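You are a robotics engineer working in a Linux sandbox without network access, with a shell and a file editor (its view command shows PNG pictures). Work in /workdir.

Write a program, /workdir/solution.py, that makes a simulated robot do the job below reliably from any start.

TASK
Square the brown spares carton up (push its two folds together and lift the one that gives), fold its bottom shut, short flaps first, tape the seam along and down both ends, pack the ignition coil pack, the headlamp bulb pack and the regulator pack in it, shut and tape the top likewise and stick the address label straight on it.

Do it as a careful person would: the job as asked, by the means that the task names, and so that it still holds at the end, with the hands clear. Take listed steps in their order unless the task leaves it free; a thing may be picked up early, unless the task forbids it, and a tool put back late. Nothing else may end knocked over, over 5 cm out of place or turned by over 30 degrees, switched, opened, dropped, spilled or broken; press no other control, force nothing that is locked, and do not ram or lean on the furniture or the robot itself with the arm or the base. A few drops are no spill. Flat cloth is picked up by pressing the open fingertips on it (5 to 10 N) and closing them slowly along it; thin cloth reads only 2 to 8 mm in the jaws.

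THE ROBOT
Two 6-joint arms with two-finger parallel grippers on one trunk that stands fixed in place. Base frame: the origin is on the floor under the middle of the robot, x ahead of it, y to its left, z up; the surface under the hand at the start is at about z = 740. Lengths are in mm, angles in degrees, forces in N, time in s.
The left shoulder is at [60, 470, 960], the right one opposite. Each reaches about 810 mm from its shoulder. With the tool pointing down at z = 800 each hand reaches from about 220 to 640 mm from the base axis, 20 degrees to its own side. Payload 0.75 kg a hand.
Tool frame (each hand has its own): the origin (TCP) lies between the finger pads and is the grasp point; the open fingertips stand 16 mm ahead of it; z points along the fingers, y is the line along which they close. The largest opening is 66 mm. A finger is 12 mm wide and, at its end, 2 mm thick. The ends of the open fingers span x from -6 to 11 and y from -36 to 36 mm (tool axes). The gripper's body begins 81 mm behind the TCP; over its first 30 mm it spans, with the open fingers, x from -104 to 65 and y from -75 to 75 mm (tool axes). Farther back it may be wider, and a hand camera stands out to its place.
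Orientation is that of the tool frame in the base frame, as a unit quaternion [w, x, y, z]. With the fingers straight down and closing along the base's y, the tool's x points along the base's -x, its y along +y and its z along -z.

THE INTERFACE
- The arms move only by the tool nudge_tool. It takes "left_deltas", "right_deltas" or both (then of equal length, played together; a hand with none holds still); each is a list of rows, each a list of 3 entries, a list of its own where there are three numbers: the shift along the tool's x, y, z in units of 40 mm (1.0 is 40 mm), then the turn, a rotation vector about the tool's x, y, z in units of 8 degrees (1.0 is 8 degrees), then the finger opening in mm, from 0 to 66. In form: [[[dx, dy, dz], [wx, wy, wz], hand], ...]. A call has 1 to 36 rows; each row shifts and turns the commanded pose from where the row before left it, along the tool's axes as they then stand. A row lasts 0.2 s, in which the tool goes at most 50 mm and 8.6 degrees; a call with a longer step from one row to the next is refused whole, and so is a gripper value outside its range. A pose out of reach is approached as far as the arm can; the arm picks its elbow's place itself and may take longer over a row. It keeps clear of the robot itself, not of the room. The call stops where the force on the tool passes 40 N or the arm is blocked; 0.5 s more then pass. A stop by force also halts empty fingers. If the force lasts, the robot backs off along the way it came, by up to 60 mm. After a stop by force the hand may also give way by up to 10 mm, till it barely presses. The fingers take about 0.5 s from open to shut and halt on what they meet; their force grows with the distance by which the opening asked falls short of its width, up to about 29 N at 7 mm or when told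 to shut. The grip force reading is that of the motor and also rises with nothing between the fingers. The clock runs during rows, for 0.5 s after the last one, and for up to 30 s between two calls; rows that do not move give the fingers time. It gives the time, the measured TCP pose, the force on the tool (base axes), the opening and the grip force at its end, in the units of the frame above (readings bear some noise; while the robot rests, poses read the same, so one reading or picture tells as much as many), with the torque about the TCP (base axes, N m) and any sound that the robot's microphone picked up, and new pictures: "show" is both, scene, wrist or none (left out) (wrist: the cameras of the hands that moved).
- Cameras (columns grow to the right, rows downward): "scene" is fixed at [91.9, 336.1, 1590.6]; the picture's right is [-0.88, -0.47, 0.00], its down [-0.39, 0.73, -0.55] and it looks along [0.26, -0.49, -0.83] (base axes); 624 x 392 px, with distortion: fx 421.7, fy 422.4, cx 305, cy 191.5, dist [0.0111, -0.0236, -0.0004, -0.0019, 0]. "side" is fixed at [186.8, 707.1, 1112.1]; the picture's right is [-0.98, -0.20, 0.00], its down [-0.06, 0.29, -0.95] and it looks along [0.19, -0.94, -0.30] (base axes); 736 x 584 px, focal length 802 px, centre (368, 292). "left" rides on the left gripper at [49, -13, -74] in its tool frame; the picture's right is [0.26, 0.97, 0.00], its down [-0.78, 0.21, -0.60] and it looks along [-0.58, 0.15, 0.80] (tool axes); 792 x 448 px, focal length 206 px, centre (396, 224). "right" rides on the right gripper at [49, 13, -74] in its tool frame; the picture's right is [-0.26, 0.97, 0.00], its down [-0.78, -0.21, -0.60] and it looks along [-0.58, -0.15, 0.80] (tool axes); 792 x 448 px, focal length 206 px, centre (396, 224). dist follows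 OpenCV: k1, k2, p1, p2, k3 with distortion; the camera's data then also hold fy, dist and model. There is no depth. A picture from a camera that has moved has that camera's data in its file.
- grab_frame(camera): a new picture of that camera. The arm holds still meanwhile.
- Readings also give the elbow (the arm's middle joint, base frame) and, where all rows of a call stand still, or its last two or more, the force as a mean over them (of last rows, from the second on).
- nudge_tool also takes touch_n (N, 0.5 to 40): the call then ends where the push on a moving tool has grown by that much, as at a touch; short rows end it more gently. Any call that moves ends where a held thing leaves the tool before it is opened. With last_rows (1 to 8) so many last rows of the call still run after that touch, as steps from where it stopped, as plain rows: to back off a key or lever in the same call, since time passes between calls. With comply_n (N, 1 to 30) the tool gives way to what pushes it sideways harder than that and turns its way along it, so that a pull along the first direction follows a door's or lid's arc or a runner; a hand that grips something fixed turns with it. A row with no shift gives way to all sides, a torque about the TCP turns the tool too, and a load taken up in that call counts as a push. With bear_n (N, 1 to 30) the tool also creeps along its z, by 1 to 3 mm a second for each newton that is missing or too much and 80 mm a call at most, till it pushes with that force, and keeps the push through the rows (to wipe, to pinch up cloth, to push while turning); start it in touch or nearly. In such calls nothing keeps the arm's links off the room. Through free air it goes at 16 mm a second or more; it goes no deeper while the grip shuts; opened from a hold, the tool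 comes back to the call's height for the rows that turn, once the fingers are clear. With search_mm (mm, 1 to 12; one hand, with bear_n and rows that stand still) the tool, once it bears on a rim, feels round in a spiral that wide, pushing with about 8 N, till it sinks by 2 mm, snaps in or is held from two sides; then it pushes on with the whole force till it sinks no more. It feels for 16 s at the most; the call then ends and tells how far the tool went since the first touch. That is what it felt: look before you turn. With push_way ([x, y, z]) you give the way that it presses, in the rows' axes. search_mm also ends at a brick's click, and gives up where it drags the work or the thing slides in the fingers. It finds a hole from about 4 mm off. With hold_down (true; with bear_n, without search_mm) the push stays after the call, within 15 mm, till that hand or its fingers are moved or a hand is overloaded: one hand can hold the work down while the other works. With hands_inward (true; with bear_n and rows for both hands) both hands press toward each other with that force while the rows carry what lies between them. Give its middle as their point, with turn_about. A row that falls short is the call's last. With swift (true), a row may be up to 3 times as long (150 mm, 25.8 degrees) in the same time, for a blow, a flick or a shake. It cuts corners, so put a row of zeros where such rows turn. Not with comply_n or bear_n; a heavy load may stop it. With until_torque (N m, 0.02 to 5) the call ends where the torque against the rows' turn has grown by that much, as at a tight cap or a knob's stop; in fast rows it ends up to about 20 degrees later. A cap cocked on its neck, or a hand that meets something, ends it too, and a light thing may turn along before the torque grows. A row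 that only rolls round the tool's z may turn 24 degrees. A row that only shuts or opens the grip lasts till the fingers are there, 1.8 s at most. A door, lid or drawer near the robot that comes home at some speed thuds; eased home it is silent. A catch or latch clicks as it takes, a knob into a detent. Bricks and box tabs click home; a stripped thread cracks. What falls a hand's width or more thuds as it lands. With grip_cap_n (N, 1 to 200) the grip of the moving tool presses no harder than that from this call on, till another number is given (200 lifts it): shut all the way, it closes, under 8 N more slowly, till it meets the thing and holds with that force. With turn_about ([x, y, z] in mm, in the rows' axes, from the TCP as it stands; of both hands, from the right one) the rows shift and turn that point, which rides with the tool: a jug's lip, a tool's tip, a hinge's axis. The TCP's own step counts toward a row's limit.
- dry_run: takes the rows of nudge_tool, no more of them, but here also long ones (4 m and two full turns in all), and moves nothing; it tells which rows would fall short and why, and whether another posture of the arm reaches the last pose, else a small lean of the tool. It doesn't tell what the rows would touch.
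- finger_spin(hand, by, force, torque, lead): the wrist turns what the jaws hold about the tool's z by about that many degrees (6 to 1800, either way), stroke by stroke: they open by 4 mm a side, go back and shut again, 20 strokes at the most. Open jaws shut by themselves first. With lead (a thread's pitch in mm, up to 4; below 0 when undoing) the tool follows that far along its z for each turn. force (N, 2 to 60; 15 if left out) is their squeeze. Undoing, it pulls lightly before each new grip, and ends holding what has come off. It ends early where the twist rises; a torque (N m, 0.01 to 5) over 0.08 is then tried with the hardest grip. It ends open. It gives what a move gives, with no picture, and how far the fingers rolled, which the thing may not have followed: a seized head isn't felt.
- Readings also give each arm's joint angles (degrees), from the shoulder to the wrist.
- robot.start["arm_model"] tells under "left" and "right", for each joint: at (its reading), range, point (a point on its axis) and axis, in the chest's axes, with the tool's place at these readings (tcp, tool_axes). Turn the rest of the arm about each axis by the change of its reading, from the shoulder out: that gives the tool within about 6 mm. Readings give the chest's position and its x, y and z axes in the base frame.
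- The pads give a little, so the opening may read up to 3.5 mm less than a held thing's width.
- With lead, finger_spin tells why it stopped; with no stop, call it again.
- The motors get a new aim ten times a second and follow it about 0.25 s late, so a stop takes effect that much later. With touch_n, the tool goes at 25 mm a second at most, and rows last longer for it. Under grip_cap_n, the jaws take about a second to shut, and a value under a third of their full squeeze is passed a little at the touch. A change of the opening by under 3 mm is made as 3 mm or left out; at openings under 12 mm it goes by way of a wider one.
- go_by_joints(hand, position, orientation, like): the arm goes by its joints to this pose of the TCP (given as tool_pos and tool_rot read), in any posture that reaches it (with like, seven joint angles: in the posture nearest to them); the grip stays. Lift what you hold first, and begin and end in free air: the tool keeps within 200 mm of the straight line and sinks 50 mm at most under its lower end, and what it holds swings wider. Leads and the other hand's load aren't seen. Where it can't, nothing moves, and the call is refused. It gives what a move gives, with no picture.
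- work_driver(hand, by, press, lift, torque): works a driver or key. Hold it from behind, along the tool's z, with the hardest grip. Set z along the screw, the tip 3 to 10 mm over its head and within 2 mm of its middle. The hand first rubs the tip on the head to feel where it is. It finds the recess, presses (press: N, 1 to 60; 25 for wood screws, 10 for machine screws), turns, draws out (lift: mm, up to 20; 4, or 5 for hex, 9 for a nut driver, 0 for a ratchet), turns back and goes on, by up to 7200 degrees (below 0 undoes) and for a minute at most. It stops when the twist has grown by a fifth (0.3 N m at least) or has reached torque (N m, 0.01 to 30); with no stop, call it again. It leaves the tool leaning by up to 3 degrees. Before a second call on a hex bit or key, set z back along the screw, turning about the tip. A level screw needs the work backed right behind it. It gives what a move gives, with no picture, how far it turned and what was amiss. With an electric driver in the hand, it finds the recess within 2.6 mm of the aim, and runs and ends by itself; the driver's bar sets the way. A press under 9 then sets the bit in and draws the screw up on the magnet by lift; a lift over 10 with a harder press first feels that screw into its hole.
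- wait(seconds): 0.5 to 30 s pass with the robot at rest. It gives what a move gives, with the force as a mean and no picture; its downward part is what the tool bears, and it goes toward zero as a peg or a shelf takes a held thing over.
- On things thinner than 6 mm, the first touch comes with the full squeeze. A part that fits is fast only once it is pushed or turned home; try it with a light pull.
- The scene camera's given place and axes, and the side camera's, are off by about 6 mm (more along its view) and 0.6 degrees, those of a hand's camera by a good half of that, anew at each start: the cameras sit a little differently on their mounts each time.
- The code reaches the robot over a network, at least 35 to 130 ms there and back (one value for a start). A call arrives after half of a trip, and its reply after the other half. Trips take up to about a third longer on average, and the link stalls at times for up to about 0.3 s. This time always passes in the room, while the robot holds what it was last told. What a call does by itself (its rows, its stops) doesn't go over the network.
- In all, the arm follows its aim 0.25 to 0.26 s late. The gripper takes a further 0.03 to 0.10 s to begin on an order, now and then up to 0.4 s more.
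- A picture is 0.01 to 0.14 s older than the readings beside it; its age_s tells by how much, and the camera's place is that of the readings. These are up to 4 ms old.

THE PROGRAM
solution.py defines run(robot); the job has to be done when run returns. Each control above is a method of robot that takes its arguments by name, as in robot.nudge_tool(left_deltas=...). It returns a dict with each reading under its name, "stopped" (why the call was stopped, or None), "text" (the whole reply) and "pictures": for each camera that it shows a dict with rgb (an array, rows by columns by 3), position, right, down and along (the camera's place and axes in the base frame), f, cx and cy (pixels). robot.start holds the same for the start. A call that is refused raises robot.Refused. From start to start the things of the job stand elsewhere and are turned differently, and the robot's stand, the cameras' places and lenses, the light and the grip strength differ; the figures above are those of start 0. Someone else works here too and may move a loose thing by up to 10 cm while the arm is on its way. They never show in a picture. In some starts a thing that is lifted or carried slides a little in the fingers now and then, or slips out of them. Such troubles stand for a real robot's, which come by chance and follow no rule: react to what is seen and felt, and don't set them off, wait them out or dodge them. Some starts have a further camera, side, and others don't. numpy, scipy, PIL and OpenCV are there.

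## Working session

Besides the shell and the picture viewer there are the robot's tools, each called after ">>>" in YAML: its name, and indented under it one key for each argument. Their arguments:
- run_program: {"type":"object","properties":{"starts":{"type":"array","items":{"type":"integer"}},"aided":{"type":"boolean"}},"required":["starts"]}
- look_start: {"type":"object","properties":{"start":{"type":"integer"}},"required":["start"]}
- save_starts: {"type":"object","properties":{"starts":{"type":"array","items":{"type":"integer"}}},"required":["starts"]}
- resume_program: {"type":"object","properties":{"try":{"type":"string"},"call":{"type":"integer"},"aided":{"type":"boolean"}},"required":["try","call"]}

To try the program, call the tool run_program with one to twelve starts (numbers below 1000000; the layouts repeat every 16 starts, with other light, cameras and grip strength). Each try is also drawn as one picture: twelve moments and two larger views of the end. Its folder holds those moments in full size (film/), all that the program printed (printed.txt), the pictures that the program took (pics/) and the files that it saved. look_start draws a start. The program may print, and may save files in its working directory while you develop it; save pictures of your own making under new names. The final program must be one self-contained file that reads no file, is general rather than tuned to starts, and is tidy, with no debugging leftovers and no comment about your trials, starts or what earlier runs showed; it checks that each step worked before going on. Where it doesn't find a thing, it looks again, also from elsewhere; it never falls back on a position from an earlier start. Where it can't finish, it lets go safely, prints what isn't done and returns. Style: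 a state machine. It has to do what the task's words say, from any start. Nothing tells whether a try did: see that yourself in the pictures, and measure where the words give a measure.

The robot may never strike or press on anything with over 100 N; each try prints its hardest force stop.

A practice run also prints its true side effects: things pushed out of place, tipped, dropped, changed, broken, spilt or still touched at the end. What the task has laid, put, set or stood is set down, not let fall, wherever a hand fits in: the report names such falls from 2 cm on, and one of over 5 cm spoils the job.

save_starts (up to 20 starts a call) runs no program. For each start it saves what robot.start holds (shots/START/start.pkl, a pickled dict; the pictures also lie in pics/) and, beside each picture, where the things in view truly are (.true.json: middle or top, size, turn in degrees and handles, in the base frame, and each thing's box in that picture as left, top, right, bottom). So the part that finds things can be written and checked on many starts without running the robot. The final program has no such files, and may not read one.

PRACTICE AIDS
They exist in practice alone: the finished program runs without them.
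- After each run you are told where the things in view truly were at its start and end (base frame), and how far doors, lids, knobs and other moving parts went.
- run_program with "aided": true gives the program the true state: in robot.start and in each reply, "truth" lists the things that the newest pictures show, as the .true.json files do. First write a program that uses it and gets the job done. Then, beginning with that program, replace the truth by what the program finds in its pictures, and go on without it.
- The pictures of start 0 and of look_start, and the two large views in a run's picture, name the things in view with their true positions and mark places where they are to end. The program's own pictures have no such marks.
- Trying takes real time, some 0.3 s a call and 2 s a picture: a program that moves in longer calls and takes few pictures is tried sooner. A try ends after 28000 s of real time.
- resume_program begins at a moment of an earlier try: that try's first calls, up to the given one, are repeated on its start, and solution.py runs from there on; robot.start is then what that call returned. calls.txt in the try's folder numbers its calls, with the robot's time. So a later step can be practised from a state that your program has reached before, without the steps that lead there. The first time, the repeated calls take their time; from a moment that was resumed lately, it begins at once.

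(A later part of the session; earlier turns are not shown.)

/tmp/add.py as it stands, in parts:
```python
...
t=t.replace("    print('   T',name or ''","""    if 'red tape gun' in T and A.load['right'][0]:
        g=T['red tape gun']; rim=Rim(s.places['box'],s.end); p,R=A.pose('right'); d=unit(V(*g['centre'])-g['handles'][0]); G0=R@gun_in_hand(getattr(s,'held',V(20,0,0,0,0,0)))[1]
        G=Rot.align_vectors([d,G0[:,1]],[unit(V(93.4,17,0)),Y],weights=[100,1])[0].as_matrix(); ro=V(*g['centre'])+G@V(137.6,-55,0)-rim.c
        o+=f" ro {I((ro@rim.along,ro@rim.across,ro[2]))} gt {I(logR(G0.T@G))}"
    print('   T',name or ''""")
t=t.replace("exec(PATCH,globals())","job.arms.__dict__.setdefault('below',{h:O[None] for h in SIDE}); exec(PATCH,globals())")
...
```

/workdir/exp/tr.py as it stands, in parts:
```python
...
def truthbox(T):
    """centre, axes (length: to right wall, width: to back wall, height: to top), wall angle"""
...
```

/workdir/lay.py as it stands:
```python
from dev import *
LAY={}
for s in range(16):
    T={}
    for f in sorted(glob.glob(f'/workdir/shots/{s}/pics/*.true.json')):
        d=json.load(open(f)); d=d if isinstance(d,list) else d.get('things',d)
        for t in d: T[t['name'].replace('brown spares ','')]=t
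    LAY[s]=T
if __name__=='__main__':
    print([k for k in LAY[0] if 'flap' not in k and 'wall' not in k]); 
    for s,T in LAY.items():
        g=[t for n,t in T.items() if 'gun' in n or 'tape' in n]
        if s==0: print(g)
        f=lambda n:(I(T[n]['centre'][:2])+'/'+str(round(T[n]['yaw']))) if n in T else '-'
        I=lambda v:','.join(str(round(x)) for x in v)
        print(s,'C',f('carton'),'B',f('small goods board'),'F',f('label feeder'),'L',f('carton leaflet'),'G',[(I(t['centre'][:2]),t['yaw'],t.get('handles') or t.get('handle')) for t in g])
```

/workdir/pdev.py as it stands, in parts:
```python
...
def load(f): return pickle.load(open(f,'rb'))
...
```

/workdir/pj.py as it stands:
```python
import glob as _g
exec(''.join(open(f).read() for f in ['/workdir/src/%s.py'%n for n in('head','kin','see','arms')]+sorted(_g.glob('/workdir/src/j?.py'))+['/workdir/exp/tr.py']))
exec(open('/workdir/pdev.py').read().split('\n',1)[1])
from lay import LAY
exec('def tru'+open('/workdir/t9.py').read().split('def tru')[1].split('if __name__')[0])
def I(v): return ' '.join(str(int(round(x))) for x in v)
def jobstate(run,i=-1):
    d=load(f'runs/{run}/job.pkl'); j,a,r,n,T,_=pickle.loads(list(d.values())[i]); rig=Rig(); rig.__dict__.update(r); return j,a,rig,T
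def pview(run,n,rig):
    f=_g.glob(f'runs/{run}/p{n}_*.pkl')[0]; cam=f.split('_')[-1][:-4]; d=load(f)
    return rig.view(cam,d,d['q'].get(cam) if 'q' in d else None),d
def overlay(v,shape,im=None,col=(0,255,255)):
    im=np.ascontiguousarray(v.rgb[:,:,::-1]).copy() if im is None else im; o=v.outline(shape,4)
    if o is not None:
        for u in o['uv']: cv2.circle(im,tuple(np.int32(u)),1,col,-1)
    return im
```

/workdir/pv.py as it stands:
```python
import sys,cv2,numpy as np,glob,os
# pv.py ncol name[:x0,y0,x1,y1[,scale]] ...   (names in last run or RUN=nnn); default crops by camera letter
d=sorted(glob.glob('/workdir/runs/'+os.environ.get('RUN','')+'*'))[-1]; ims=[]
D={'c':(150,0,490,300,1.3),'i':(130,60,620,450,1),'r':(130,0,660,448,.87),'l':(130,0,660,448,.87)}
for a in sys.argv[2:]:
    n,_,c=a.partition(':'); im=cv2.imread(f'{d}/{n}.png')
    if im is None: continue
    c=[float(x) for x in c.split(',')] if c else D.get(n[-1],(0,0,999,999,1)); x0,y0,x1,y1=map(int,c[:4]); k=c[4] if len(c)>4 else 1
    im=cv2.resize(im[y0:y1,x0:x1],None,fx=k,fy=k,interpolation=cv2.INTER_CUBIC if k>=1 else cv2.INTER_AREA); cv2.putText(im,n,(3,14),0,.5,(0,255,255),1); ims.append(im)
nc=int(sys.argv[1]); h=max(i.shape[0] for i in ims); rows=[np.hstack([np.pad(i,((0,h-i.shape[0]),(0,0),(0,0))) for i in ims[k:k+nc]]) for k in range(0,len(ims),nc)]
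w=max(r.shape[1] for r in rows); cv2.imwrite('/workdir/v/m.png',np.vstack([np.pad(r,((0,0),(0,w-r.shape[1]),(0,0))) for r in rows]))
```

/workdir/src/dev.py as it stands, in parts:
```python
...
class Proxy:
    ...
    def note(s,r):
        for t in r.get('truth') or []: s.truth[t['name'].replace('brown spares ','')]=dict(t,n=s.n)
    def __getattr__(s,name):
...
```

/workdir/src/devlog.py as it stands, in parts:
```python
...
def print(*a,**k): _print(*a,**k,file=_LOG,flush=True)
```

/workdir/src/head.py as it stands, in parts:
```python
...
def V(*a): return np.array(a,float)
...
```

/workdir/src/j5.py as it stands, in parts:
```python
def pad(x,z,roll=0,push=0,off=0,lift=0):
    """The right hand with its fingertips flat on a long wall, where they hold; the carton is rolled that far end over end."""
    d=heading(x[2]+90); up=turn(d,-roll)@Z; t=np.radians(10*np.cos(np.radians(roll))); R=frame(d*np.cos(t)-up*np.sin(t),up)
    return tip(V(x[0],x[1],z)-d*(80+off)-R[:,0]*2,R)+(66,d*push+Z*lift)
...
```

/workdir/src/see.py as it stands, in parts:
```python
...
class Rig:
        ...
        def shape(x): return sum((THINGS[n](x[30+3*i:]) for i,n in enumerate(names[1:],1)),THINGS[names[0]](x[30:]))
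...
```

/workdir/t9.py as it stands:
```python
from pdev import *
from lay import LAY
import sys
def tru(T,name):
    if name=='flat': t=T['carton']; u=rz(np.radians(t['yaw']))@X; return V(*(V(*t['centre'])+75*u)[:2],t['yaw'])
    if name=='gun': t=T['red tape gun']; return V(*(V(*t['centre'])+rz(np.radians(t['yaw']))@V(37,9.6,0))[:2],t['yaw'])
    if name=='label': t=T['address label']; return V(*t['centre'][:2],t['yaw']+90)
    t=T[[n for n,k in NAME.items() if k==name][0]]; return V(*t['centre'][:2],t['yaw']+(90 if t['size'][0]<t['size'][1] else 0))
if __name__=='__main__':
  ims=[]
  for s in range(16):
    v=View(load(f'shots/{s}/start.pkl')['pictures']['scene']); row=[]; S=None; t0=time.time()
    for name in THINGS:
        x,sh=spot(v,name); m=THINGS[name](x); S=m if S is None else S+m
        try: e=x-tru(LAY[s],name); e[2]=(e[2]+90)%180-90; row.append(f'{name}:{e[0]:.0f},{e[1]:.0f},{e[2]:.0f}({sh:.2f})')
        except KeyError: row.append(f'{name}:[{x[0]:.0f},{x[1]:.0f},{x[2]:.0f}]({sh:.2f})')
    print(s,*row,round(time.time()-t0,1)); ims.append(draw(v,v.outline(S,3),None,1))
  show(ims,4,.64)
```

```bash
cd /workdir && sed -n '/== upend/,$p' runs/102_start13/log.txt | cut -c1-190 | head -40; for s in 2 9 11 12 14 15 19; do echo "#$s"; awk '/== short_flaps/{c++} c==1' runs/102_start$s/log.txt | grep -E 'found|T s[469h]|T  c' | head -6 | cut -c1-170; done; RUN=102_start13 python3 pv.py 3 s4c s6c s9c s4i s6i s9i
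```

```text
== upend call 74 t=144 real=164
   found 79 [377.8, -270.6, -82.2, 82.6] [1.  1.2] 0.46
   T  c 379 -282 819 l -83/0 hz -0.01 th 82 B 0/-9/1/- T 1/0/0/- | l e 1 2 2 f 1 -2 -2 g66 r e 0 0 -1 f -5 -2 2 g3
   T  c 398 -285 869 l -82/-0 hz -1.00 th 85 B -1/1/1/0 T -/2/0/0 | l e 1 2 3 f 1 -2 -2 g66 r e 1 0 -2 f 0 0 1 g3
== place_box call 86 t=163 real=186
== short_flaps call 90 t=169 real=193
   found 94 [358.7, -181.4, -45.3, 82.9, 1.9, -1.7, 7.5, 0.6] [0.8 0.8] 0.49
   T  c 361 -184 866 l -46/0 hz -1.00 th 85 B -1/-1/1/0 T 0/-/0/0 | l e -3 2 -1 f 0 1 -1 g66 r e 1 -1 -2 f 1 0 0 g66
   T s4 c 367 -172 866 l -14/0 hz -1.00 th 59 B -1/-1/4/4 T 0/1/0/0 | l e 3 0 -2 f -1 2 2 g66 r e -1 1 -3 f 0 1 1 g66
   T s6 c 366 -174 866 l -2/-0 hz -1.00 th 50 B -1/-1/3/2 T 0/1/0/0 | l e 3 1 -4 f 0 1 1 g66 r e -2 1 -2 f -1 1 0 g66
   T s9 c 356 -183 866 l 6/0 hz -1.00 th 44 B 0/-1/2/1 T 0/-/0/0 | l e 0 0 -8 f 0 1 2 g66 r e 0 -1 1 f -3 1 -4 g66
   T sh c 355 -186 866 l 12/-0 hz -1.00 th 36 B 0/-1/2/1 T 0/-/0/0 | l e -7 -3 0 f 3 -3 -4 g66 r e 4 -5 -3 f -1 2 -3 g66
== crease_short call 110 t=192 real=225
   found 114 [331.0, -183.9, 2.8, 81.8, 8.1, -0.4, 43.5, 45.1] [1.1 1.2] 0.23
   found 118 [345.0, -148.8, -12.1, 78.4, 2.2, 0.1, 43.0, 43.4] [1.2 1.3] 0.18
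   found 122 [365.1, -188.9, -55.3, 93.2, 2.0, -0.5, 44.1, 44.1] [1.5 1.2] 0.07
crease_short: the carton is not to be seen
   T tr1 c 351 -180 866 l 2/-0 hz -1.00 th 63 B 0/-2/0/0 T 0/-1/0/- | l e -2 0 0 f 1 -1 0 g66 r e -1 -1 -2 f 0 1 -2 g46
== recover call 119 t=206 real=251
== spread call 129 t=214 real=254
   found 133 [354.2, -167.0, -3.5, 78.8, 3.1, 3.2, 46.4, 45.1] [1.1 1.3] 0.14
   found 137 [346.7, -147.3, -13.5, 78.0, 2.3, 0.6, 37.2, 44.4] [1.2 1.3] 0.17
   found 141 [427.1, -215.6, -81.9, 83.2, 0.8, -1.3, 43.9, 46.0] [1.7 1.2] 0.13
spread: the carton is not to be seen
   T tr2 c 351 -180 866 l 2/-0 hz -1.00 th 63 B 0/-2/0/0 T 0/-1/0/- | l e 0 -1 -1 f 0 0 0 g66 r e -2 1 0 f 3 2 -3 g50
== recover call 138 t=229 real=276
== spread call 148 t=236 real=279
   found 152 [352.5, -167.3, -4.6, 78.9, 2.4, -0.8, 45.4, 45.0] [1.  1.3] 0.12
   found 156 [346.1, -140.3, -16.0, 82.6, 2.0, 0.4, 36.6, 43.2] [1.3 1.3] 0.18
   found 160 [428.3, -214.8, -81.6, 82.5, 0.8, -1.4, 43.3, 47.0] [1.8 1.2] 0.16
spread: the carton is not to be seen
   T tr3 c 351 -180 866 l 2/-0 hz -1.00 th 63 B 0/-2/0/0 T 0/-1/0/- | l e -1 -1 1 f 1 -1 0 g66 r e -1 -1 -2 f 0 1 -1 g50
== recover call 157 t=250 real=302
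== spread call 167 t=257 real=306
   found 171 [352.9, -168.3, -3.2, 77.5, 5.4, 0.4, 43.1, 44.9] [1.1 1.3] 0.13
   found 175 [346.5, -137.0, -18.0, 85.2, 2.7, 0.6, 34.8, 45.4] [1.2 1.2] 0.18
   found 179 [426.3, -214.6, -81.5, 83.1, -0.4, -1.0, 42.1, 45.9] [1.7 1.2] 0.15
spread: the carton is not to be seen
   T tr4 c 351 -180 866 l 2/-0 hz -1.00 th 63 B 0/-2/0/0 T 0/-1/0/- | l e -1 -1 0 f 0 -1 0 g66 r e -2 -1 -2 f 1 1 -1 g50
== end call 183 t=272 real=327
#2
   found 71 [362.5, -174.3, -46.1, 80.2, 0.4, -1.1, 8.2, -0.1] [0.8 0.9] 0.49
   T  c 363 -174 866 l -46/-0 hz -1.00 th 80 B 0/0/0/0 T 1/-/0/0 | l e -2 1 -1 f 0 -1 -1 g66 r e 1 1 -3 f 1 0 0 g66
   T s4 c 360 -178 866 l -44/0 hz -1.00 th 83 B 0/1/14/13 T 1/1/0/0 | l e -7 -2 -2 f 4 -3 0 g66 r e 5 -8 -2 f -3 4 -1 g66
   T s6 c 359 -179 866 l -43/0 hz -1.00 th 85 B 0/1/26/23 T 1/1/0/0 | l e -9 -3 -1 f 4 -4 -2 g66 r e 6 -10 -2 f -3 5 -3 g66
   T s9 c 359 -178 866 l -44/-0 hz -1.00 th 86 B 0/0/49/45 T 1/1/0/0 | l e -8 -3 0 f 5 -5 -5 g66 r e 4 -7 -2 f -3 4 -3 g66
   T sh c 361 -178 866 l -44/-0 hz -1.00 th 87 B -1/0/86/82 T 0/-/0/0 | l e -4 -4 4 f 2 -3 -6 g66 r e 4 -6 1 f -2 2 -4 g66
#9
   found 84 [358.3, -172.2, -45.7, 79.7, 1.0, 2.2, 7.7, 1.9] [0.8 0.9] 0.55
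   T  c 350 -172 866 l -47/0 hz -1.00 th 80 B 0/0/0/0 T 1/-/0/0 | l e -6 1 -1 f 1 -1 -1 g66 r e 0 0 -2 f 0 0 0 g66
   T s4 c 348 -175 866 l -44/-0 hz -1.00 th 82 B 0/1/15/14 T 1/1/0/0 | l e -8 -2 -1 f 4 -3 -1 g66 r e 6 -7 -2 f -4 3 -2 g66
   T s6 c 347 -176 866 l -44/-0 hz -1.00 th 85 B 0/1/27/24 T 2/1/0/0 | l e -10 -3 1 f 5 -5 -2 g66 r e 7 -9 -1 f -4 4 -3 g66
   T s9 c 347 -177 866 l -43/0 hz -1.00 th 86 B 0/0/48/46 T 1/1/0/0 | l e -9 -3 2 f 4 -4 -5 g66 r e 5 -7 -2 f -4 3 -4 g66
   T sh c 349 -177 866 l -43/-0 hz -1.00 th 87 B -1/0/90/84 T 0/2/0/0 | l e -6 -4 3 f 1 -1 -6 g66 r e 4 -5 -1 f -3 1 -4 g66
#11
   found 66 [353.0, -169.6, -46.4, 79.1, -2.3, -8.2, 3.2, 1.5] [0.8 0.8] 0.58
   T  c 347 -170 866 l -47/0 hz -1.00 th 79 B -2/-8/0/0 T 0/-/0/0 | l e -2 -2 -2 f 0 -1 -2 g66 r e 1 -1 -3 f 0 0 1 g66
   T s4 c 345 -170 866 l -44/-0 hz -1.00 th 81 B 0/-9/16/12 T 0/1/0/0 | l e -9 -1 -1 f 4 -3 -2 g66 r e 6 -9 -2 f -3 4 -2 g66
   T s6 c 346 -172 866 l -44/-0 hz -1.00 th 82 B -1/-11/25/25 T 1/0/0/0 | l e -11 -1 1 f 6 -6 -3 g66 r e 7 -9 -1 f -4 5 -4 g66
   T s9 c 347 -173 866 l -43/0 hz -1.00 th 84 B -2/-14/42/44 T 1/0/0/0 | l e -10 -2 5 f 6 -6 -6 g66 r e 8 -10 0 f -4 5 -6 g66
   T sh c 352 -173 866 l -44/0 hz -1.00 th 87 B -2/-20/82/77 T -1/3/0/0 | l e -2 -2 7 f 1 -1 -8 g66 r e 9 -10 5 f -3 4 -10 g65
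#12
   found 62 [361.1, -178.0, -45.7, 81.0, -0.9, 2.6, 8.5, 3.6] [0.8 0.9] 0.6
   T  c 364 -176 866 l -46/0 hz -1.00 th 81 B 0/0/0/0 T 1/-/0/0 | l e -6 3 -3 f 1 -1 -2 g66 r e 1 -1 -3 f 1 0 0 g66
   T s4 c 362 -180 866 l -44/-0 hz -1.00 th 85 B 0/1/16/14 T 1/1/0/0 | l e -9 -2 0 f 5 -6 -1 g66 r e 6 -8 -2 f -4 4 -1 g66
   T s6 c 361 -179 866 l -44/-0 hz -1.00 th 87 B 0/1/28/25 T 1/1/0/0 | l e -9 -1 2 f 5 -6 -4 g66 r e 6 -8 -1 f -3 4 -3 g66
   T s9 c 361 -179 866 l -44/-0 hz -1.00 th 87 B 0/0/52/46 T 1/1/0/0 | l e -8 -3 2 f 5 -6 -4 g66 r e 4 -6 -1 f -3 3 -3 g66
   T sh c 362 -179 866 l -44/-0 hz -1.00 th 87 B 0/0/89/84 T 0/1/0/0 | l e -6 -3 3 f 3 -4 -6 g66 r e 3 -4 -1 f -2 1 -4 g66
#14
   found 70 [354.1, -170.2, -46.3, 77.6, -0.7, 1.8, 11.5, -6.4] [0.8 0.9] 0.54
   T  c 357 -176 866 l -47/0 hz -1.00 th 80 B 0/0/0/0 T 1/-/0/0 | l e -1 -1 0 f 0 -1 -1 g66 r e 1 -1 -2 f 1 0 0 g66
   T s4 c 350 -170 866 l -45/0 hz -1.00 th 85 B 0/0/18/15 T 1/0/0/0 | l e -6 -1 -1 f 3 -3 -1 g66 r e 5 -8 -2 f -4 3 -1 g66
   T s6 c 345 -167 866 l -45/0 hz -1.00 th 90 B 1/1/35/21 T 2/0/0/0 | l e -7 0 -1 f 4 -5 -2 g66 r e 4 -8 -1 f -4 4 -2 g66
   T s9 c 345 -168 866 l -45/0 hz -1.00 th 90 B 2/1/59/42 T 2/0/0/0 | l e -7 -1 -4 f 4 -4 -2 g66 r e 3 -8 0 f -4 3 -3 g66
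   T sh c 346 -166 866 l -45/0 hz -1.00 th 90 B 2/1/90/80 T 0/-/0/0 | l e -4 -2 0 f 2 -2 -5 g66 r e 2 -4 3 f -1 2 -7 g66
#15
   found 82 [355.6, -175.6, -45.8, 79.5, 4.0, -1.0, 8.6, 3.1] [0.8 0.8] 0.59
   T  c 359 -176 866 l -47/0 hz -1.00 th 80 B 0/0/0/0 T 1/-/0/0 | l e -4 2 -4 f 0 0 -1 g66 r e 1 0 -3 f 1 0 0 g66
   T s4 c 352 -178 866 l -44/0 hz -1.00 th 82 B 0/1/15/13 T 1/0/0/0 | l e -8 -1 2 f 5 -6 -1 g66 r e 4 -8 -2 f -4 3 0 g66
   T s6 c 350 -176 866 l -44/0 hz -1.00 th 86 B 1/1/30/20 T 1/0/0/0 | l e -9 -2 1 f 5 -5 -3 g66 r e 6 -9 -1 f -4 3 -3 g66
   T s9 c 350 -177 866 l -44/-0 hz -1.00 th 87 B 0/0/51/41 T 1/0/0/0 | l e -9 -3 1 f 5 -5 -3 g66 r e 5 -7 -1 f -2 4 -5 g66
   T sh c 351 -176 866 l -44/0 hz -1.00 th 87 B 0/0/84/80 T 0/2/0/0 | l e -6 -3 4 f 2 -1 -6 g66 r e 3 -4 1 f -1 1 -5 g66
#19
   found 62 [354.0, -174.8, -45.0, 79.9, 3.6, 1.9, 6.1, -0.2] [0.8 0.8] 0.58
   T  c 352 -178 866 l -46/0 hz -1.00 th 81 B 0/0/0/0 T 1/-/0/0 | l e -4 2 -2 f 1 -1 -1 g66 r e 0 -1 -1 f -1 -1 1 g66
   T s4 c 347 -180 866 l -44/-0 hz -1.00 th 84 B 0/0/14/13 T 1/0/0/0 | l e -8 -1 -2 f 3 -2 -1 g66 r e 6 -8 -3 f -4 3 -1 g66
   T s6 c 344 -179 866 l -44/-0 hz -1.00 th 87 B 1/1/29/22 T 1/0/0/0 | l e -8 -2 -2 f 4 -3 -2 g66 r e 6 -9 -2 f -5 4 -2 g66
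   T s9 c 344 -179 866 l -44/-0 hz -1.00 th 87 B 1/1/50/45 T 1/0/0/0 | l e -9 -1 -1 f 4 -3 -4 g66 r e 4 -6 -2 f -3 3 -3 g66
   T sh c 345 -179 866 l -44/-0 hz -1.00 th 88 B 0/0/88/81 T 1/1/0/0 | l e -6 -3 1 f 2 -3 -6 g66 r e 3 -4 1 f -1 2 -5 g66
```

View /workdir/v/m.png

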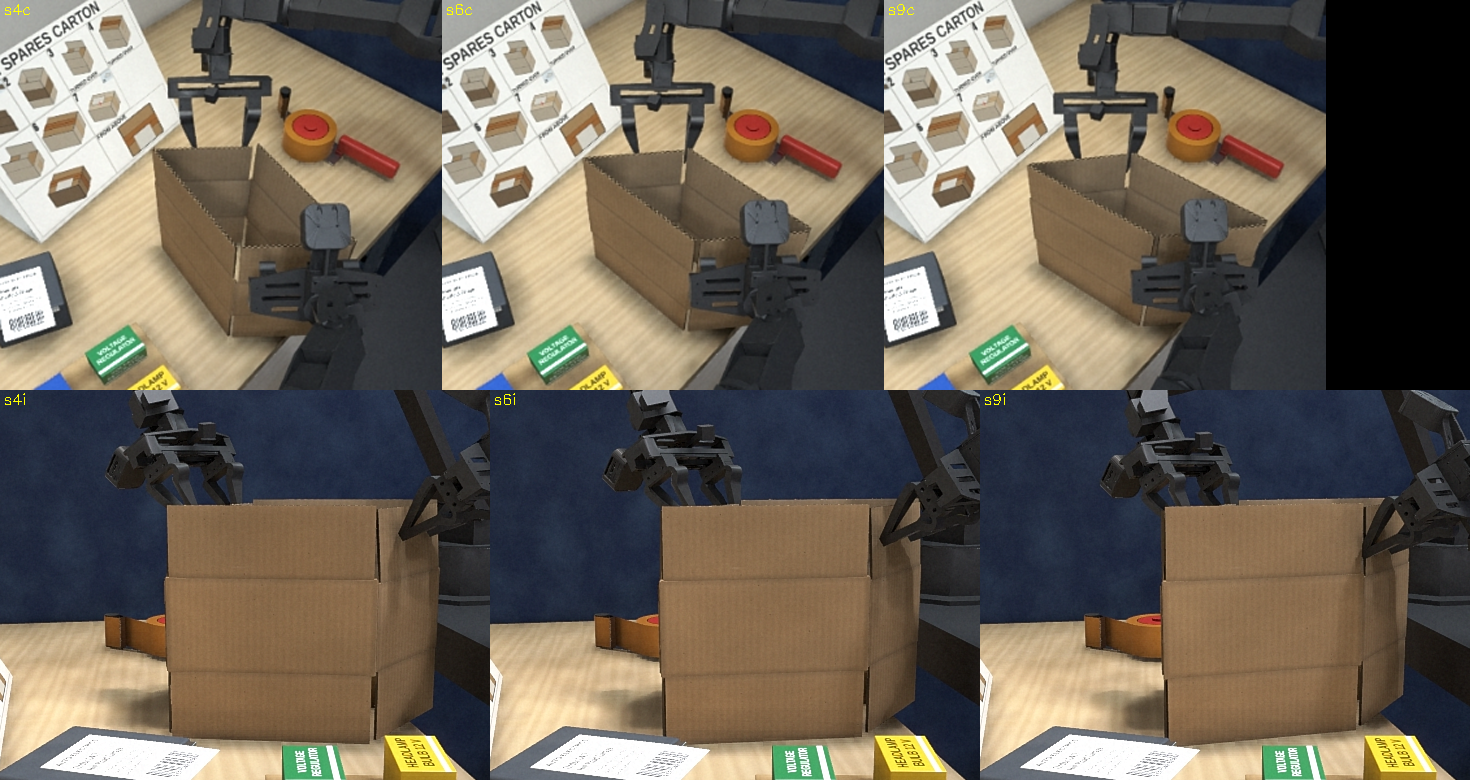

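```bash
cd /workdir && tail -12 runs/102_start14/log.txt | cut -c1-220; tail -9 runs/102_start12/log.txt | cut -c1-220; grep -n -i -E 'left the tool|slip' runs/102_start1[24]/calls.txt | head -5 | cut -c1-300; tail -8 runs/102_start14/calls.txt | cut -c1-200; RUN=102_start14 python3 pv.py 3 k0c:0,100,400,392,1.3 tr1c:0,100,400,392,1.3 tr1l; cp v/m.png v/a.png;  RUN=102_start12 python3 pv.py 3 tr1c:200,0,600,292,1.3 tr1r tr1i; python3 -c "
import cv2,numpy as np
a,b=cv2.imread('v/a.png'),cv2.imread('v/m.png'); w=max(a.shape[1],b.shape[1]); cv2.imwrite('v/m.png',np.vstack([np.pad(r,((0,0),(0,w-r.shape[1]),(0,0))) for r in (a,b)]))"
```

```text
   T f4 c 380 -167 792 l -180/0 hz 1.00 th 87 B 90/-/91/93 T 0/1/0/0 | l e -2 0 1 f 0 0 0 g66 r e 1 -1 -2 f -1 0 1 g50
   T  c 381 -170 792 l -180/0 hz 1.00 th 87 B 90/90/91/92 T 0/1/0/0 | l e -3 0 1 f 0 0 -1 g66 r e -1 -1 -1 f 0 0 2 g3
== place_box call 279 t=377 real=512
== pack call 283 t=383 real=521
relay 14 380 250 0 [15.  0. 20.] 330 30 0
   found 286 [377.9, 248.8, 0.1] [1.1 1.1] 0.78
   T k0 c 381 -182 792 l 134/-0 hz 1.00 th 87 B -/-/-/- T 0/1/0/0 | l e 2 -1 1 f 1 0 0 g61 r e -2 0 1 f 0 -1 -1 g30
   T  c 381 -182 792 l 134/0 hz 1.00 th 87 B -/-/-/92 T 0/-/0/0 | l e 0 0 -1 f -2 1 3 g44 r e -3 0 0 f 1 -2 0 g30
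  STOP 296 stopped in row 6 (left hand): the held thing left the tool; the commanded pose is now the measured one
pack: stopped in row 6 (left hand): the held thing left the tool; the commanded pose is now the measured one
   T tr1 c 381 -182 792 l 134/0 hz 1.00 th 87 B 90/90/-/92 T 0/1/0/0 | l e 0 0 0 f 0 0 -3 g21 r e -3 0 0 f 0 -2 1 g30
== end call 300 t=400 real=540
   T  c 356 -176 866 l -44/-0 hz -1.00 th 87 B 45/47/93/92 T 1/1/0/- | l e 3 0 -5 f -2 1 3 g66 r e 1 -2 1 f -2 -1 0 g66
== take_gun call 137 t=189 real=233
   found 144 [515.8, -615.1, 18.1] [1.2 1.1] 0.78
   T  c 356 -176 866 l -44/-0 hz -1.00 th 87 B 45/47/93/92 T -/1/0/- | l e 3 0 0 f 0 -1 1 g66 r e -2 2 -7 f -2 0 4 g50
   T  c 356 -176 866 l -44/-0 hz -1.00 th 87 B 45/47/93/92 T -/1/0/- | l e 3 0 2 f 1 -2 0 g66 r e 5 1 0 f -2 -1 0 g22
  STOP 151 stopped in row 9 (right hand): the held thing left the tool; the commanded pose is now the measured one
take_gun: stopped in row 9 (right hand): the held thing left the tool; the commanded pose is now the measured one
   T tr1 c 356 -176 866 l -44/-0 hz -1.00 th 87 ro 532 -161 -148 gt 0 -4 0 B 45/47/93/92 T -/1/0/- | l e 3 0 2 f 1 -3 0 g66 r e 0 0 0 f 0 0 -5 g0
== end call 155 t=208 real=251
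293 395.9 s nudge_tool
294 395.9 s grab_frame
295 397.3 s nudge_tool
296 399.8 s nudge_tool
297 399.9 s grab_frame
298 399.9 s grab_frame
299 400.0 s grab_frame
300 400.0 s grab_frame
```

View /workdir/v/m.png

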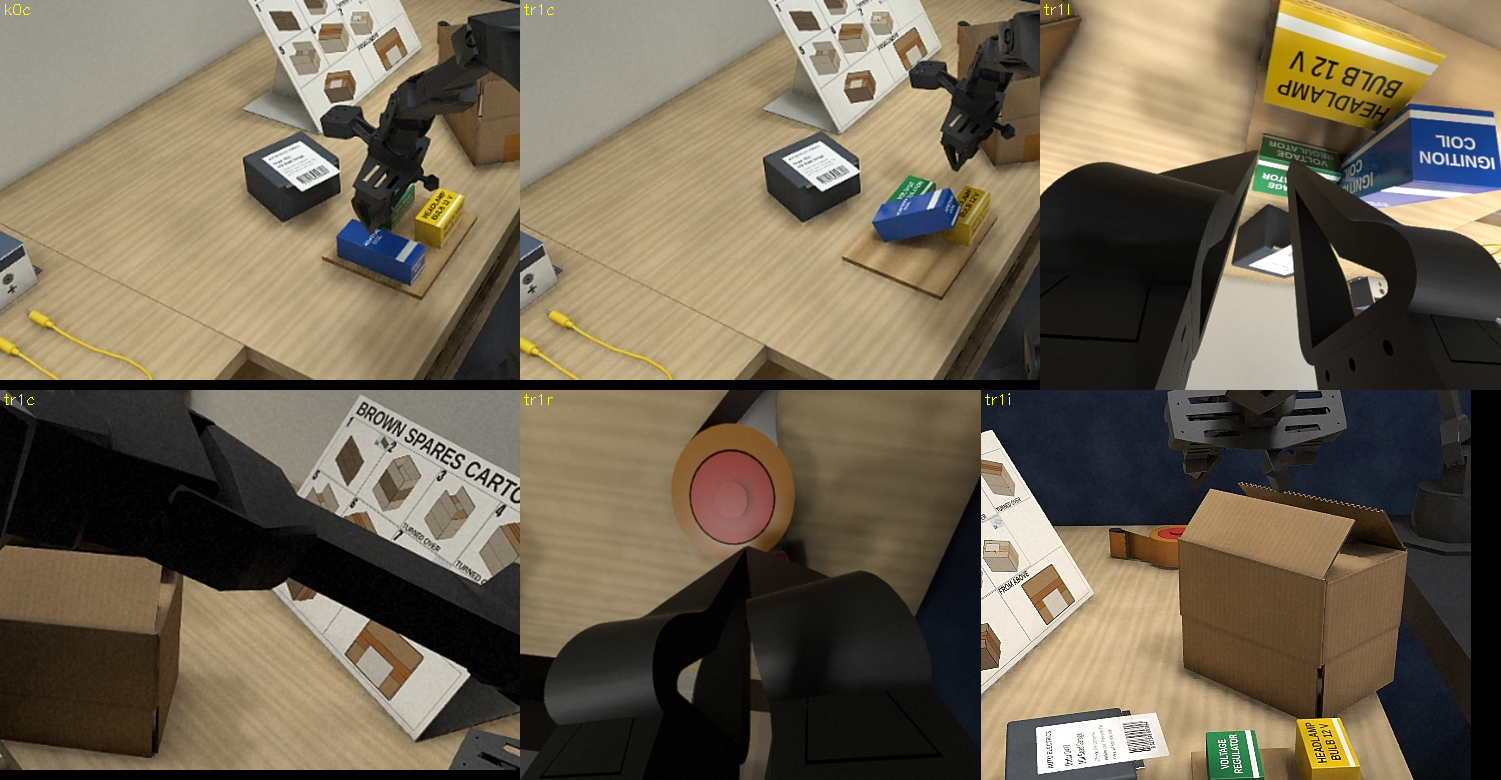

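```bash
cd /workdir
for s in 9 13 15; do echo "#$s"; sed -n '/== draw_near/,/^gave/p' runs/102_start$s/log.txt | grep -v '^==' | cut -c1-170 | sed -E 's/ hz .* \|/ |/' | head -14; done; cat exp/tr.py | head -20; cat mock.py | head -40
```

```text
#9
goal [ 405.  -222.1  -79.2] 9.11194422329802
   found 22 [508.3, -220.9, -80.0] [1.  0.9] 0.66
   T  c 442 -226 746 l -85/0 | l e 1 -1 0 f -1 1 1 g66 r e 0 2 0 f 0 0 -1 g66
   found 30 [449.5, -226.5, -84.2] [1.1 0.8] 0.67
plan 0.4532147350973972 60 0 0
goal [ 435.  -206.5  -84.2] 9.436165284650743
   found 34 [448.7, -223.3, -85.2] [1.  0.9] 0.7
   T  c 435 -213 746 l -87/0 | l e 4 0 1 f -1 0 0 g66 r e -1 2 -3 f 0 -1 2 g66
   found 42 [443.3, -213.5, -85.9] [1.2 0.8] 0.62
plan 9.723871570124857 70 0 0
   T  c 435 -213 746 l -87/0 | l e -3 1 -2 f 1 -1 -5 g0 r e -3 0 -3 f -1 -1 -1 g66
   T  c 435 -213 746 l -87/0 | l e 2 2 2 f 0 0 0 g0 r e -1 0 0 f 0 0 0 g66
   T  c 436 -217 746 l -86/0 | l e -1 -1 -1 f 0 -5 -1 g0 r e 4 0 3 f -1 6 -3 g66
gave 14 369.23250341453445 -0.23022315485837908
#13
goal [ 395.  -235.5  -79.4] 8.675973041012066
   found 22 [479.5, -225.2, -80.5] [1. 1.] 0.6
   T  c 427 -238 746 l -84/0 | l e -4 -2 -2 f -1 1 0 g66 r e -1 -1 0 f -1 0 1 g66
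   found 30 [426.6, -237.7, -83.3] [1.4 0.8] 0.54
plan 1.423840519171339 70 20 0
goal [ 365.  -277.7  -83.3] 9.643965558069226
   found 34 [425.8, -234.0, -84.5] [1.  0.9] 0.6
   T  c 389 -265 746 l -83/0 | l e 2 3 -2 f 0 0 0 g66 r e -1 -2 1 f 1 1 -1 g66
   found 42 [389.4, -263.1, -82.9] [1.  0.8] 0.48
plan 5.0044975733962005 70 0 0
goal [ 365.  -273.1  -82.9] 9.643965558069226
   found 46 [388.3, -261.4, -83.6] [1. 1.] 0.59
   T  c 374 -273 746 l -85/0 | l e -1 2 -1 f 1 -2 -1 g66 r e 1 1 -2 f -1 -1 3 g66
   found 54 [374.5, -271.0, -84.6] [1.2 0.8] 0.55
#15
goal [ 425.  -200.   -96.1] 9.502150519261779
   found 22 [441.4, -218.5, -97.1] [1.  0.9] 0.71
   T  c 440 -214 746 l -97/0 | l e 3 -2 1 f 0 1 0 g66 r e -1 1 -3 f 1 0 2 g66
   found 30 [439.3, -214.5, -96.6] [1.2 0.8] 0.66
plan -0.02245429792358067 70 20 0
goal [ 425.  -214.5  -96.6] 9.55603134855254
   found 34 [436.8, -211.4, -97.7] [1.  0.9] 0.74
   T  c 434 -216 746 l -98/0 | l e -2 1 -3 f -1 2 1 g66 r e -1 0 -2 f 0 0 2 g66
   found 42 [433.8, -216.7, -96.9] [1.2 0.8] 0.68
plan 6.45818518500041 70 20 0
   T  c 434 -216 746 l -98/0 | l e 0 2 -2 f 1 -1 -5 g0 r e -1 -1 -3 f -1 -1 -1 g66
   T  c 434 -216 746 l -98/0 | l e 0 0 1 f 0 0 0 g0 r e 1 0 0 f 0 0 0 g66
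   T  c 434 -219 746 l -98/0 | l e 0 -1 -1 f -3 -2 1 g0 r e 0 1 1 f 1 6 -2 g66
gave 14 368.6121232948995 7.627394914346894
def parts(th):
    c,s=np.cos(th),np.sin(th); d=V(c,s,0); n=V(s,-c,0)
    W={'front':-75*d-1.75*Y,'back':75*d+1.75*Y,'left':-110*X-1.75*n,'right':110*X+1.75*n}; P={}
    for k,w in W.items():
        P['carton' if k=='front' else f'carton {k} wall']=w; h=50.5 if k in('front','back') else 47
        P[f'carton {k} top flap']=w+Z*h; P[f'carton {k} bottom flap']=w-Z*h
    return P
def truthbox(T):
    """centre, axes (length: to right wall, width: to back wall, height: to top), wall angle"""
    th=[t['now'] if 'back' not in n else 180-t['now'] for n,t in T.items() if n.endswith('wall')]; th=np.radians(th[0] if th else 90)
    P=parts(th); a=[];b=[]
    for n,t in T.items():
        if n in P: a.append(P[n]); b.append(t['pivot'] if 'flap' in n else t['centre'])
    a=np.array(a);b=np.array(b,float); best=None
    for sg in (1,-1):
        aa=a*[1,1,sg]; R,e=Rot.align_vectors(b-b.mean(0),aa-aa.mean(0))[:2]
        if best is None or e<best[0]-1e-6: best=(e,R.as_matrix()*[1,1,sg],b.mean(0)-R.apply(aa.mean(0)))
    return best[2],best[1],np.degrees(th)
def box(A,name=None,quiet=False):
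    T={}
"""mock.py run state-index state [n states] [patch]: run the states kinematically, to catch errors and reach failures"""
import sys,re,glob,pickle
src=''.join(open(f'src/{n}.py').read() for n in('head','kin','see','arms'))
job=''.join(open(f).read() for f in sorted(glob.glob('src/j?.py')))
exec(compile(src+job.replace('raise Trouble(','warn(').replace("if b==8 and","if 0 and"),'all','exec')); LINES=(src+job).split('\n')
def I(v): return ' '.join(str(int(round(x))) for x in v)
def warn(m): print('   warn:',m)
d=pickle.load(open(glob.glob(f'runs/{sys.argv[1]}*/job.pkl')[0],'rb')); j,a,r,n,T,_=pickle.loads(list(d.values())[int(sys.argv[2])])
class Fake:
    n=0; rows=0; start=a['now']; Refused=KeyError
    def nudge_tool(s,**k):
        A=JOB.arms; now=dict(A.now,stopped=None,text='snap'); s.n+=1; s.rows+=max(len(v) for a,v in k.items() if 'deltas' in a)+2.5
        for h in SIDE:
            if h+'_deltas' in k:
                q=ikn(h,*A.goal[h],A.joints(h))-JOB.rig.zeros(h)[:6]; p,R=fk(h,q); now.update({h+'_tool_pos':p,h+'_tool_rot':R2q(R),h+'_joint angles':np.insert(q,2,0),h+'_finger_gap':A.gap[h]})
        return now
    def wait(s,**k): return JOB.arms.now
JOB=Job(Fake()); JOB.__dict__.update(j); JOB.arms.__dict__.update(a); JOB.rig.__dict__.update(r); JOB.state=sys.argv[3]
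Job.tell=lambda *a:None; Job.view=lambda *a:None; Job.locate=lambda s,w,m,g,*a,**k:np.array(g[0],float); Job.find_gun_in_hand=lambda s:None; Job.find_held=lambda s,*a:a[-1]
_c=Arms.commands; LEAST={}
def commands(s,h,path):
    out=_c(s,h,path); q=s.joints(h)
    for w in path: n=ikn(h,*w[:2],q); LEAST[h]=min(LEAST.get(h,99),margin(n)); LEAST['jump']=max(LEAST.get('jump',0),np.abs(n-q).max()); q=n
    LEAST['stand']=min(LEAST.get('stand',99),clearance(STAND,[w[:2] for w in path])); return out
Arms.commands=commands
if len(sys.argv)>5: exec(sys.argv[5])
import traceback
try:
    for i in range(int(sys.argv[4]) if len(sys.argv)>4 else 1):
        st=JOB.state; LEAST.clear(); JOB.state=getattr(JOB,st)(); print(st,'calls',JOB.robot.n,'t',round(JOB.robot.rows*.2),{k:round(v) for k,v in LEAST.items()})
        if not JOB.state: break
except Exception as e:
    for f in traceback.extract_tb(e.__traceback__)[1:]: print(f.name,'|',LINES[f.lineno-1].strip()[:130] if f.filename=='all' else '')
    print(repr(e))
```

```bash
cd /workdir && ls runs/102_start2 | grep -v -E 'pkl|png'; tail -c 1500 runs/102_start2/printed.txt; python3 - <<'E'
from pj import *
for r in ('100_start1','102_start2','102_start9','102_start11','102_start15','102_start19'):
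    f=sorted(__import__('glob').glob(f'runs/{r}/p*_scene.pkl'),key=lambda f:int(f.split('/p')[-1].split('_')[0]))[-1]; T={t['name'].replace('brown spares ',''):t for t in load(f)['truth']}
    c,B,th=truthbox(T); L=[t for n,t in T.items() if 'label' in n and 'feeder' not in n][0]
    d=B.T@(V(*L['centre'])-c); print(r,I(d),{k:v for k,v in L.items() if k in('yaw','turn','size')},round(np.degrees(np.arctan2(B[1,0],B[0,0])),1))
print(list(T)); print(L)
E
```

```text
calls.txt
film
log.txt
pics
printed.txt
solution.py
100_start1 -1 36 53 {'size': [76.0, 114.0, 0.0], 'yaw': -139.0} 131.0
102_start2 -1 32 53 {'size': [76.0, 114.0, 0.0], 'yaw': -139.0} 131.7
102_start9 -1 35 53 {'size': [76.0, 114.0, 0.0], 'yaw': -140.0} 130.1
102_start11 2 31 53 {'size': [76.0, 114.0, 0.0], 'yaw': -139.0} 132.2
102_start15 -3 37 53 {'size': [76.0, 114.0, 0.0], 'yaw': -137.0} 132.9
102_start19 -1 35 53 {'size': [76.0, 114.0, 0.0], 'yaw': -136.0} 133.4
['carton', 'ignition coil pack', 'address label', 'carton front top flap', 'carton left top flap', 'red tape gun', 'carton left wall', 'carton back top flap', 'carton right top flap', 'carton front bottom flap', 'small goods board', 'carton right wall']
{'name': 'address label', 'centre': [397.0, -175.0, 845.0], 'size': [76.0, 114.0, 0.0], 'yaw': -136.0, 'tilt': 0, 'foot_top_z': [844.0, 845.0]}
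```

```bash
cd /workdir && for d in runs/101_* runs/102_*; do grep -E 'T t[0127]' $d/log.txt | sed -E 's/.*T (t[0-9]).* ro ([-0-9]*) ([-0-9]*) ([-0-9]*) gt .*/\3/' | tr '\n' ' '; echo; done; grep -h held runs/102_*/log.txt | awk 'NF>12' | sed -E 's/ +/ /g' | cut -c1-60 | awk 'NR%4==1' | head -14
```

```text
-4 -3 1 1 -4 -10 -4 -2 

-10 -10 -8 -8 
-4 -3 0 0 
3 2 2 0 
-2 -3 -3 -3 
-6 -12 -4 -3 -3 -9 -4 -10 
-7 -9 -6 -5 
-6 -7 -7 -3 -3 -4 -4 -1 


-2 -5 -1 1 
-7 -10 -8 -3 -7 -9 -7 -2 
-5 -6 -3 -1 -6 -11 -5 -3 
-2 -5 -3 1 -4 -11 -4 1 
-5 -10 -6 -4 -6 -11 -5 -4 
 STOP 112 stopped in row 8 (right hand): the held thing left
 held 242 [62.4 -0.4 -1.1 3.2 0.4 1.1] [0.2 0.3 0.2 1.1 0.9 
 held 561 [61.4 0.1 -0.1 5.5 -0.4 2.8] [0.3 0.3 0.2 1.1 0.9 
take_gun: stopped in row 9 (right hand): the held thing left
 held 228 [63.3 0.4 -0.3 -1.2 0.1 5.8] [0.3 0.3 0.2 1.1 0.9 
 STOP 128 stopped in row 8 (right hand): the held thing left
 held 239 [62.9 -0.5 -3.8 -0.9 0.4 2.3] [0.2 0.3 0.2 1.1 0.9
 held 572 [62.1 0.2 0. 3.6 -0.3 3.7] [0.3 0.3 0.2 1.1 0.9 1.
 STOP 108 stopped in row 8 (right hand): the held thing left
 held 221 [60.6 -0. 0. 1.6 0.3 3.6] [0.3 0.3 0.2 1.1 0.9 1.1
 held 554 [61.7 0.6 0. 2. -0.3 3.8] [0.3 0.3 0.2 1.1 0.9 1.1
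 held 173 [61.2 0.5 0. 3.2 0.5 2.8] [0.3 0.3 0.2 1.1 0.9 1. 
 STOP 531 stopped in row 8 (right hand): the held thing left
 held 643 [63.3 -0.2 -0.1 -1.9 1.2 4.4] [0.2 0.3 0.2 1.1 0.9
```

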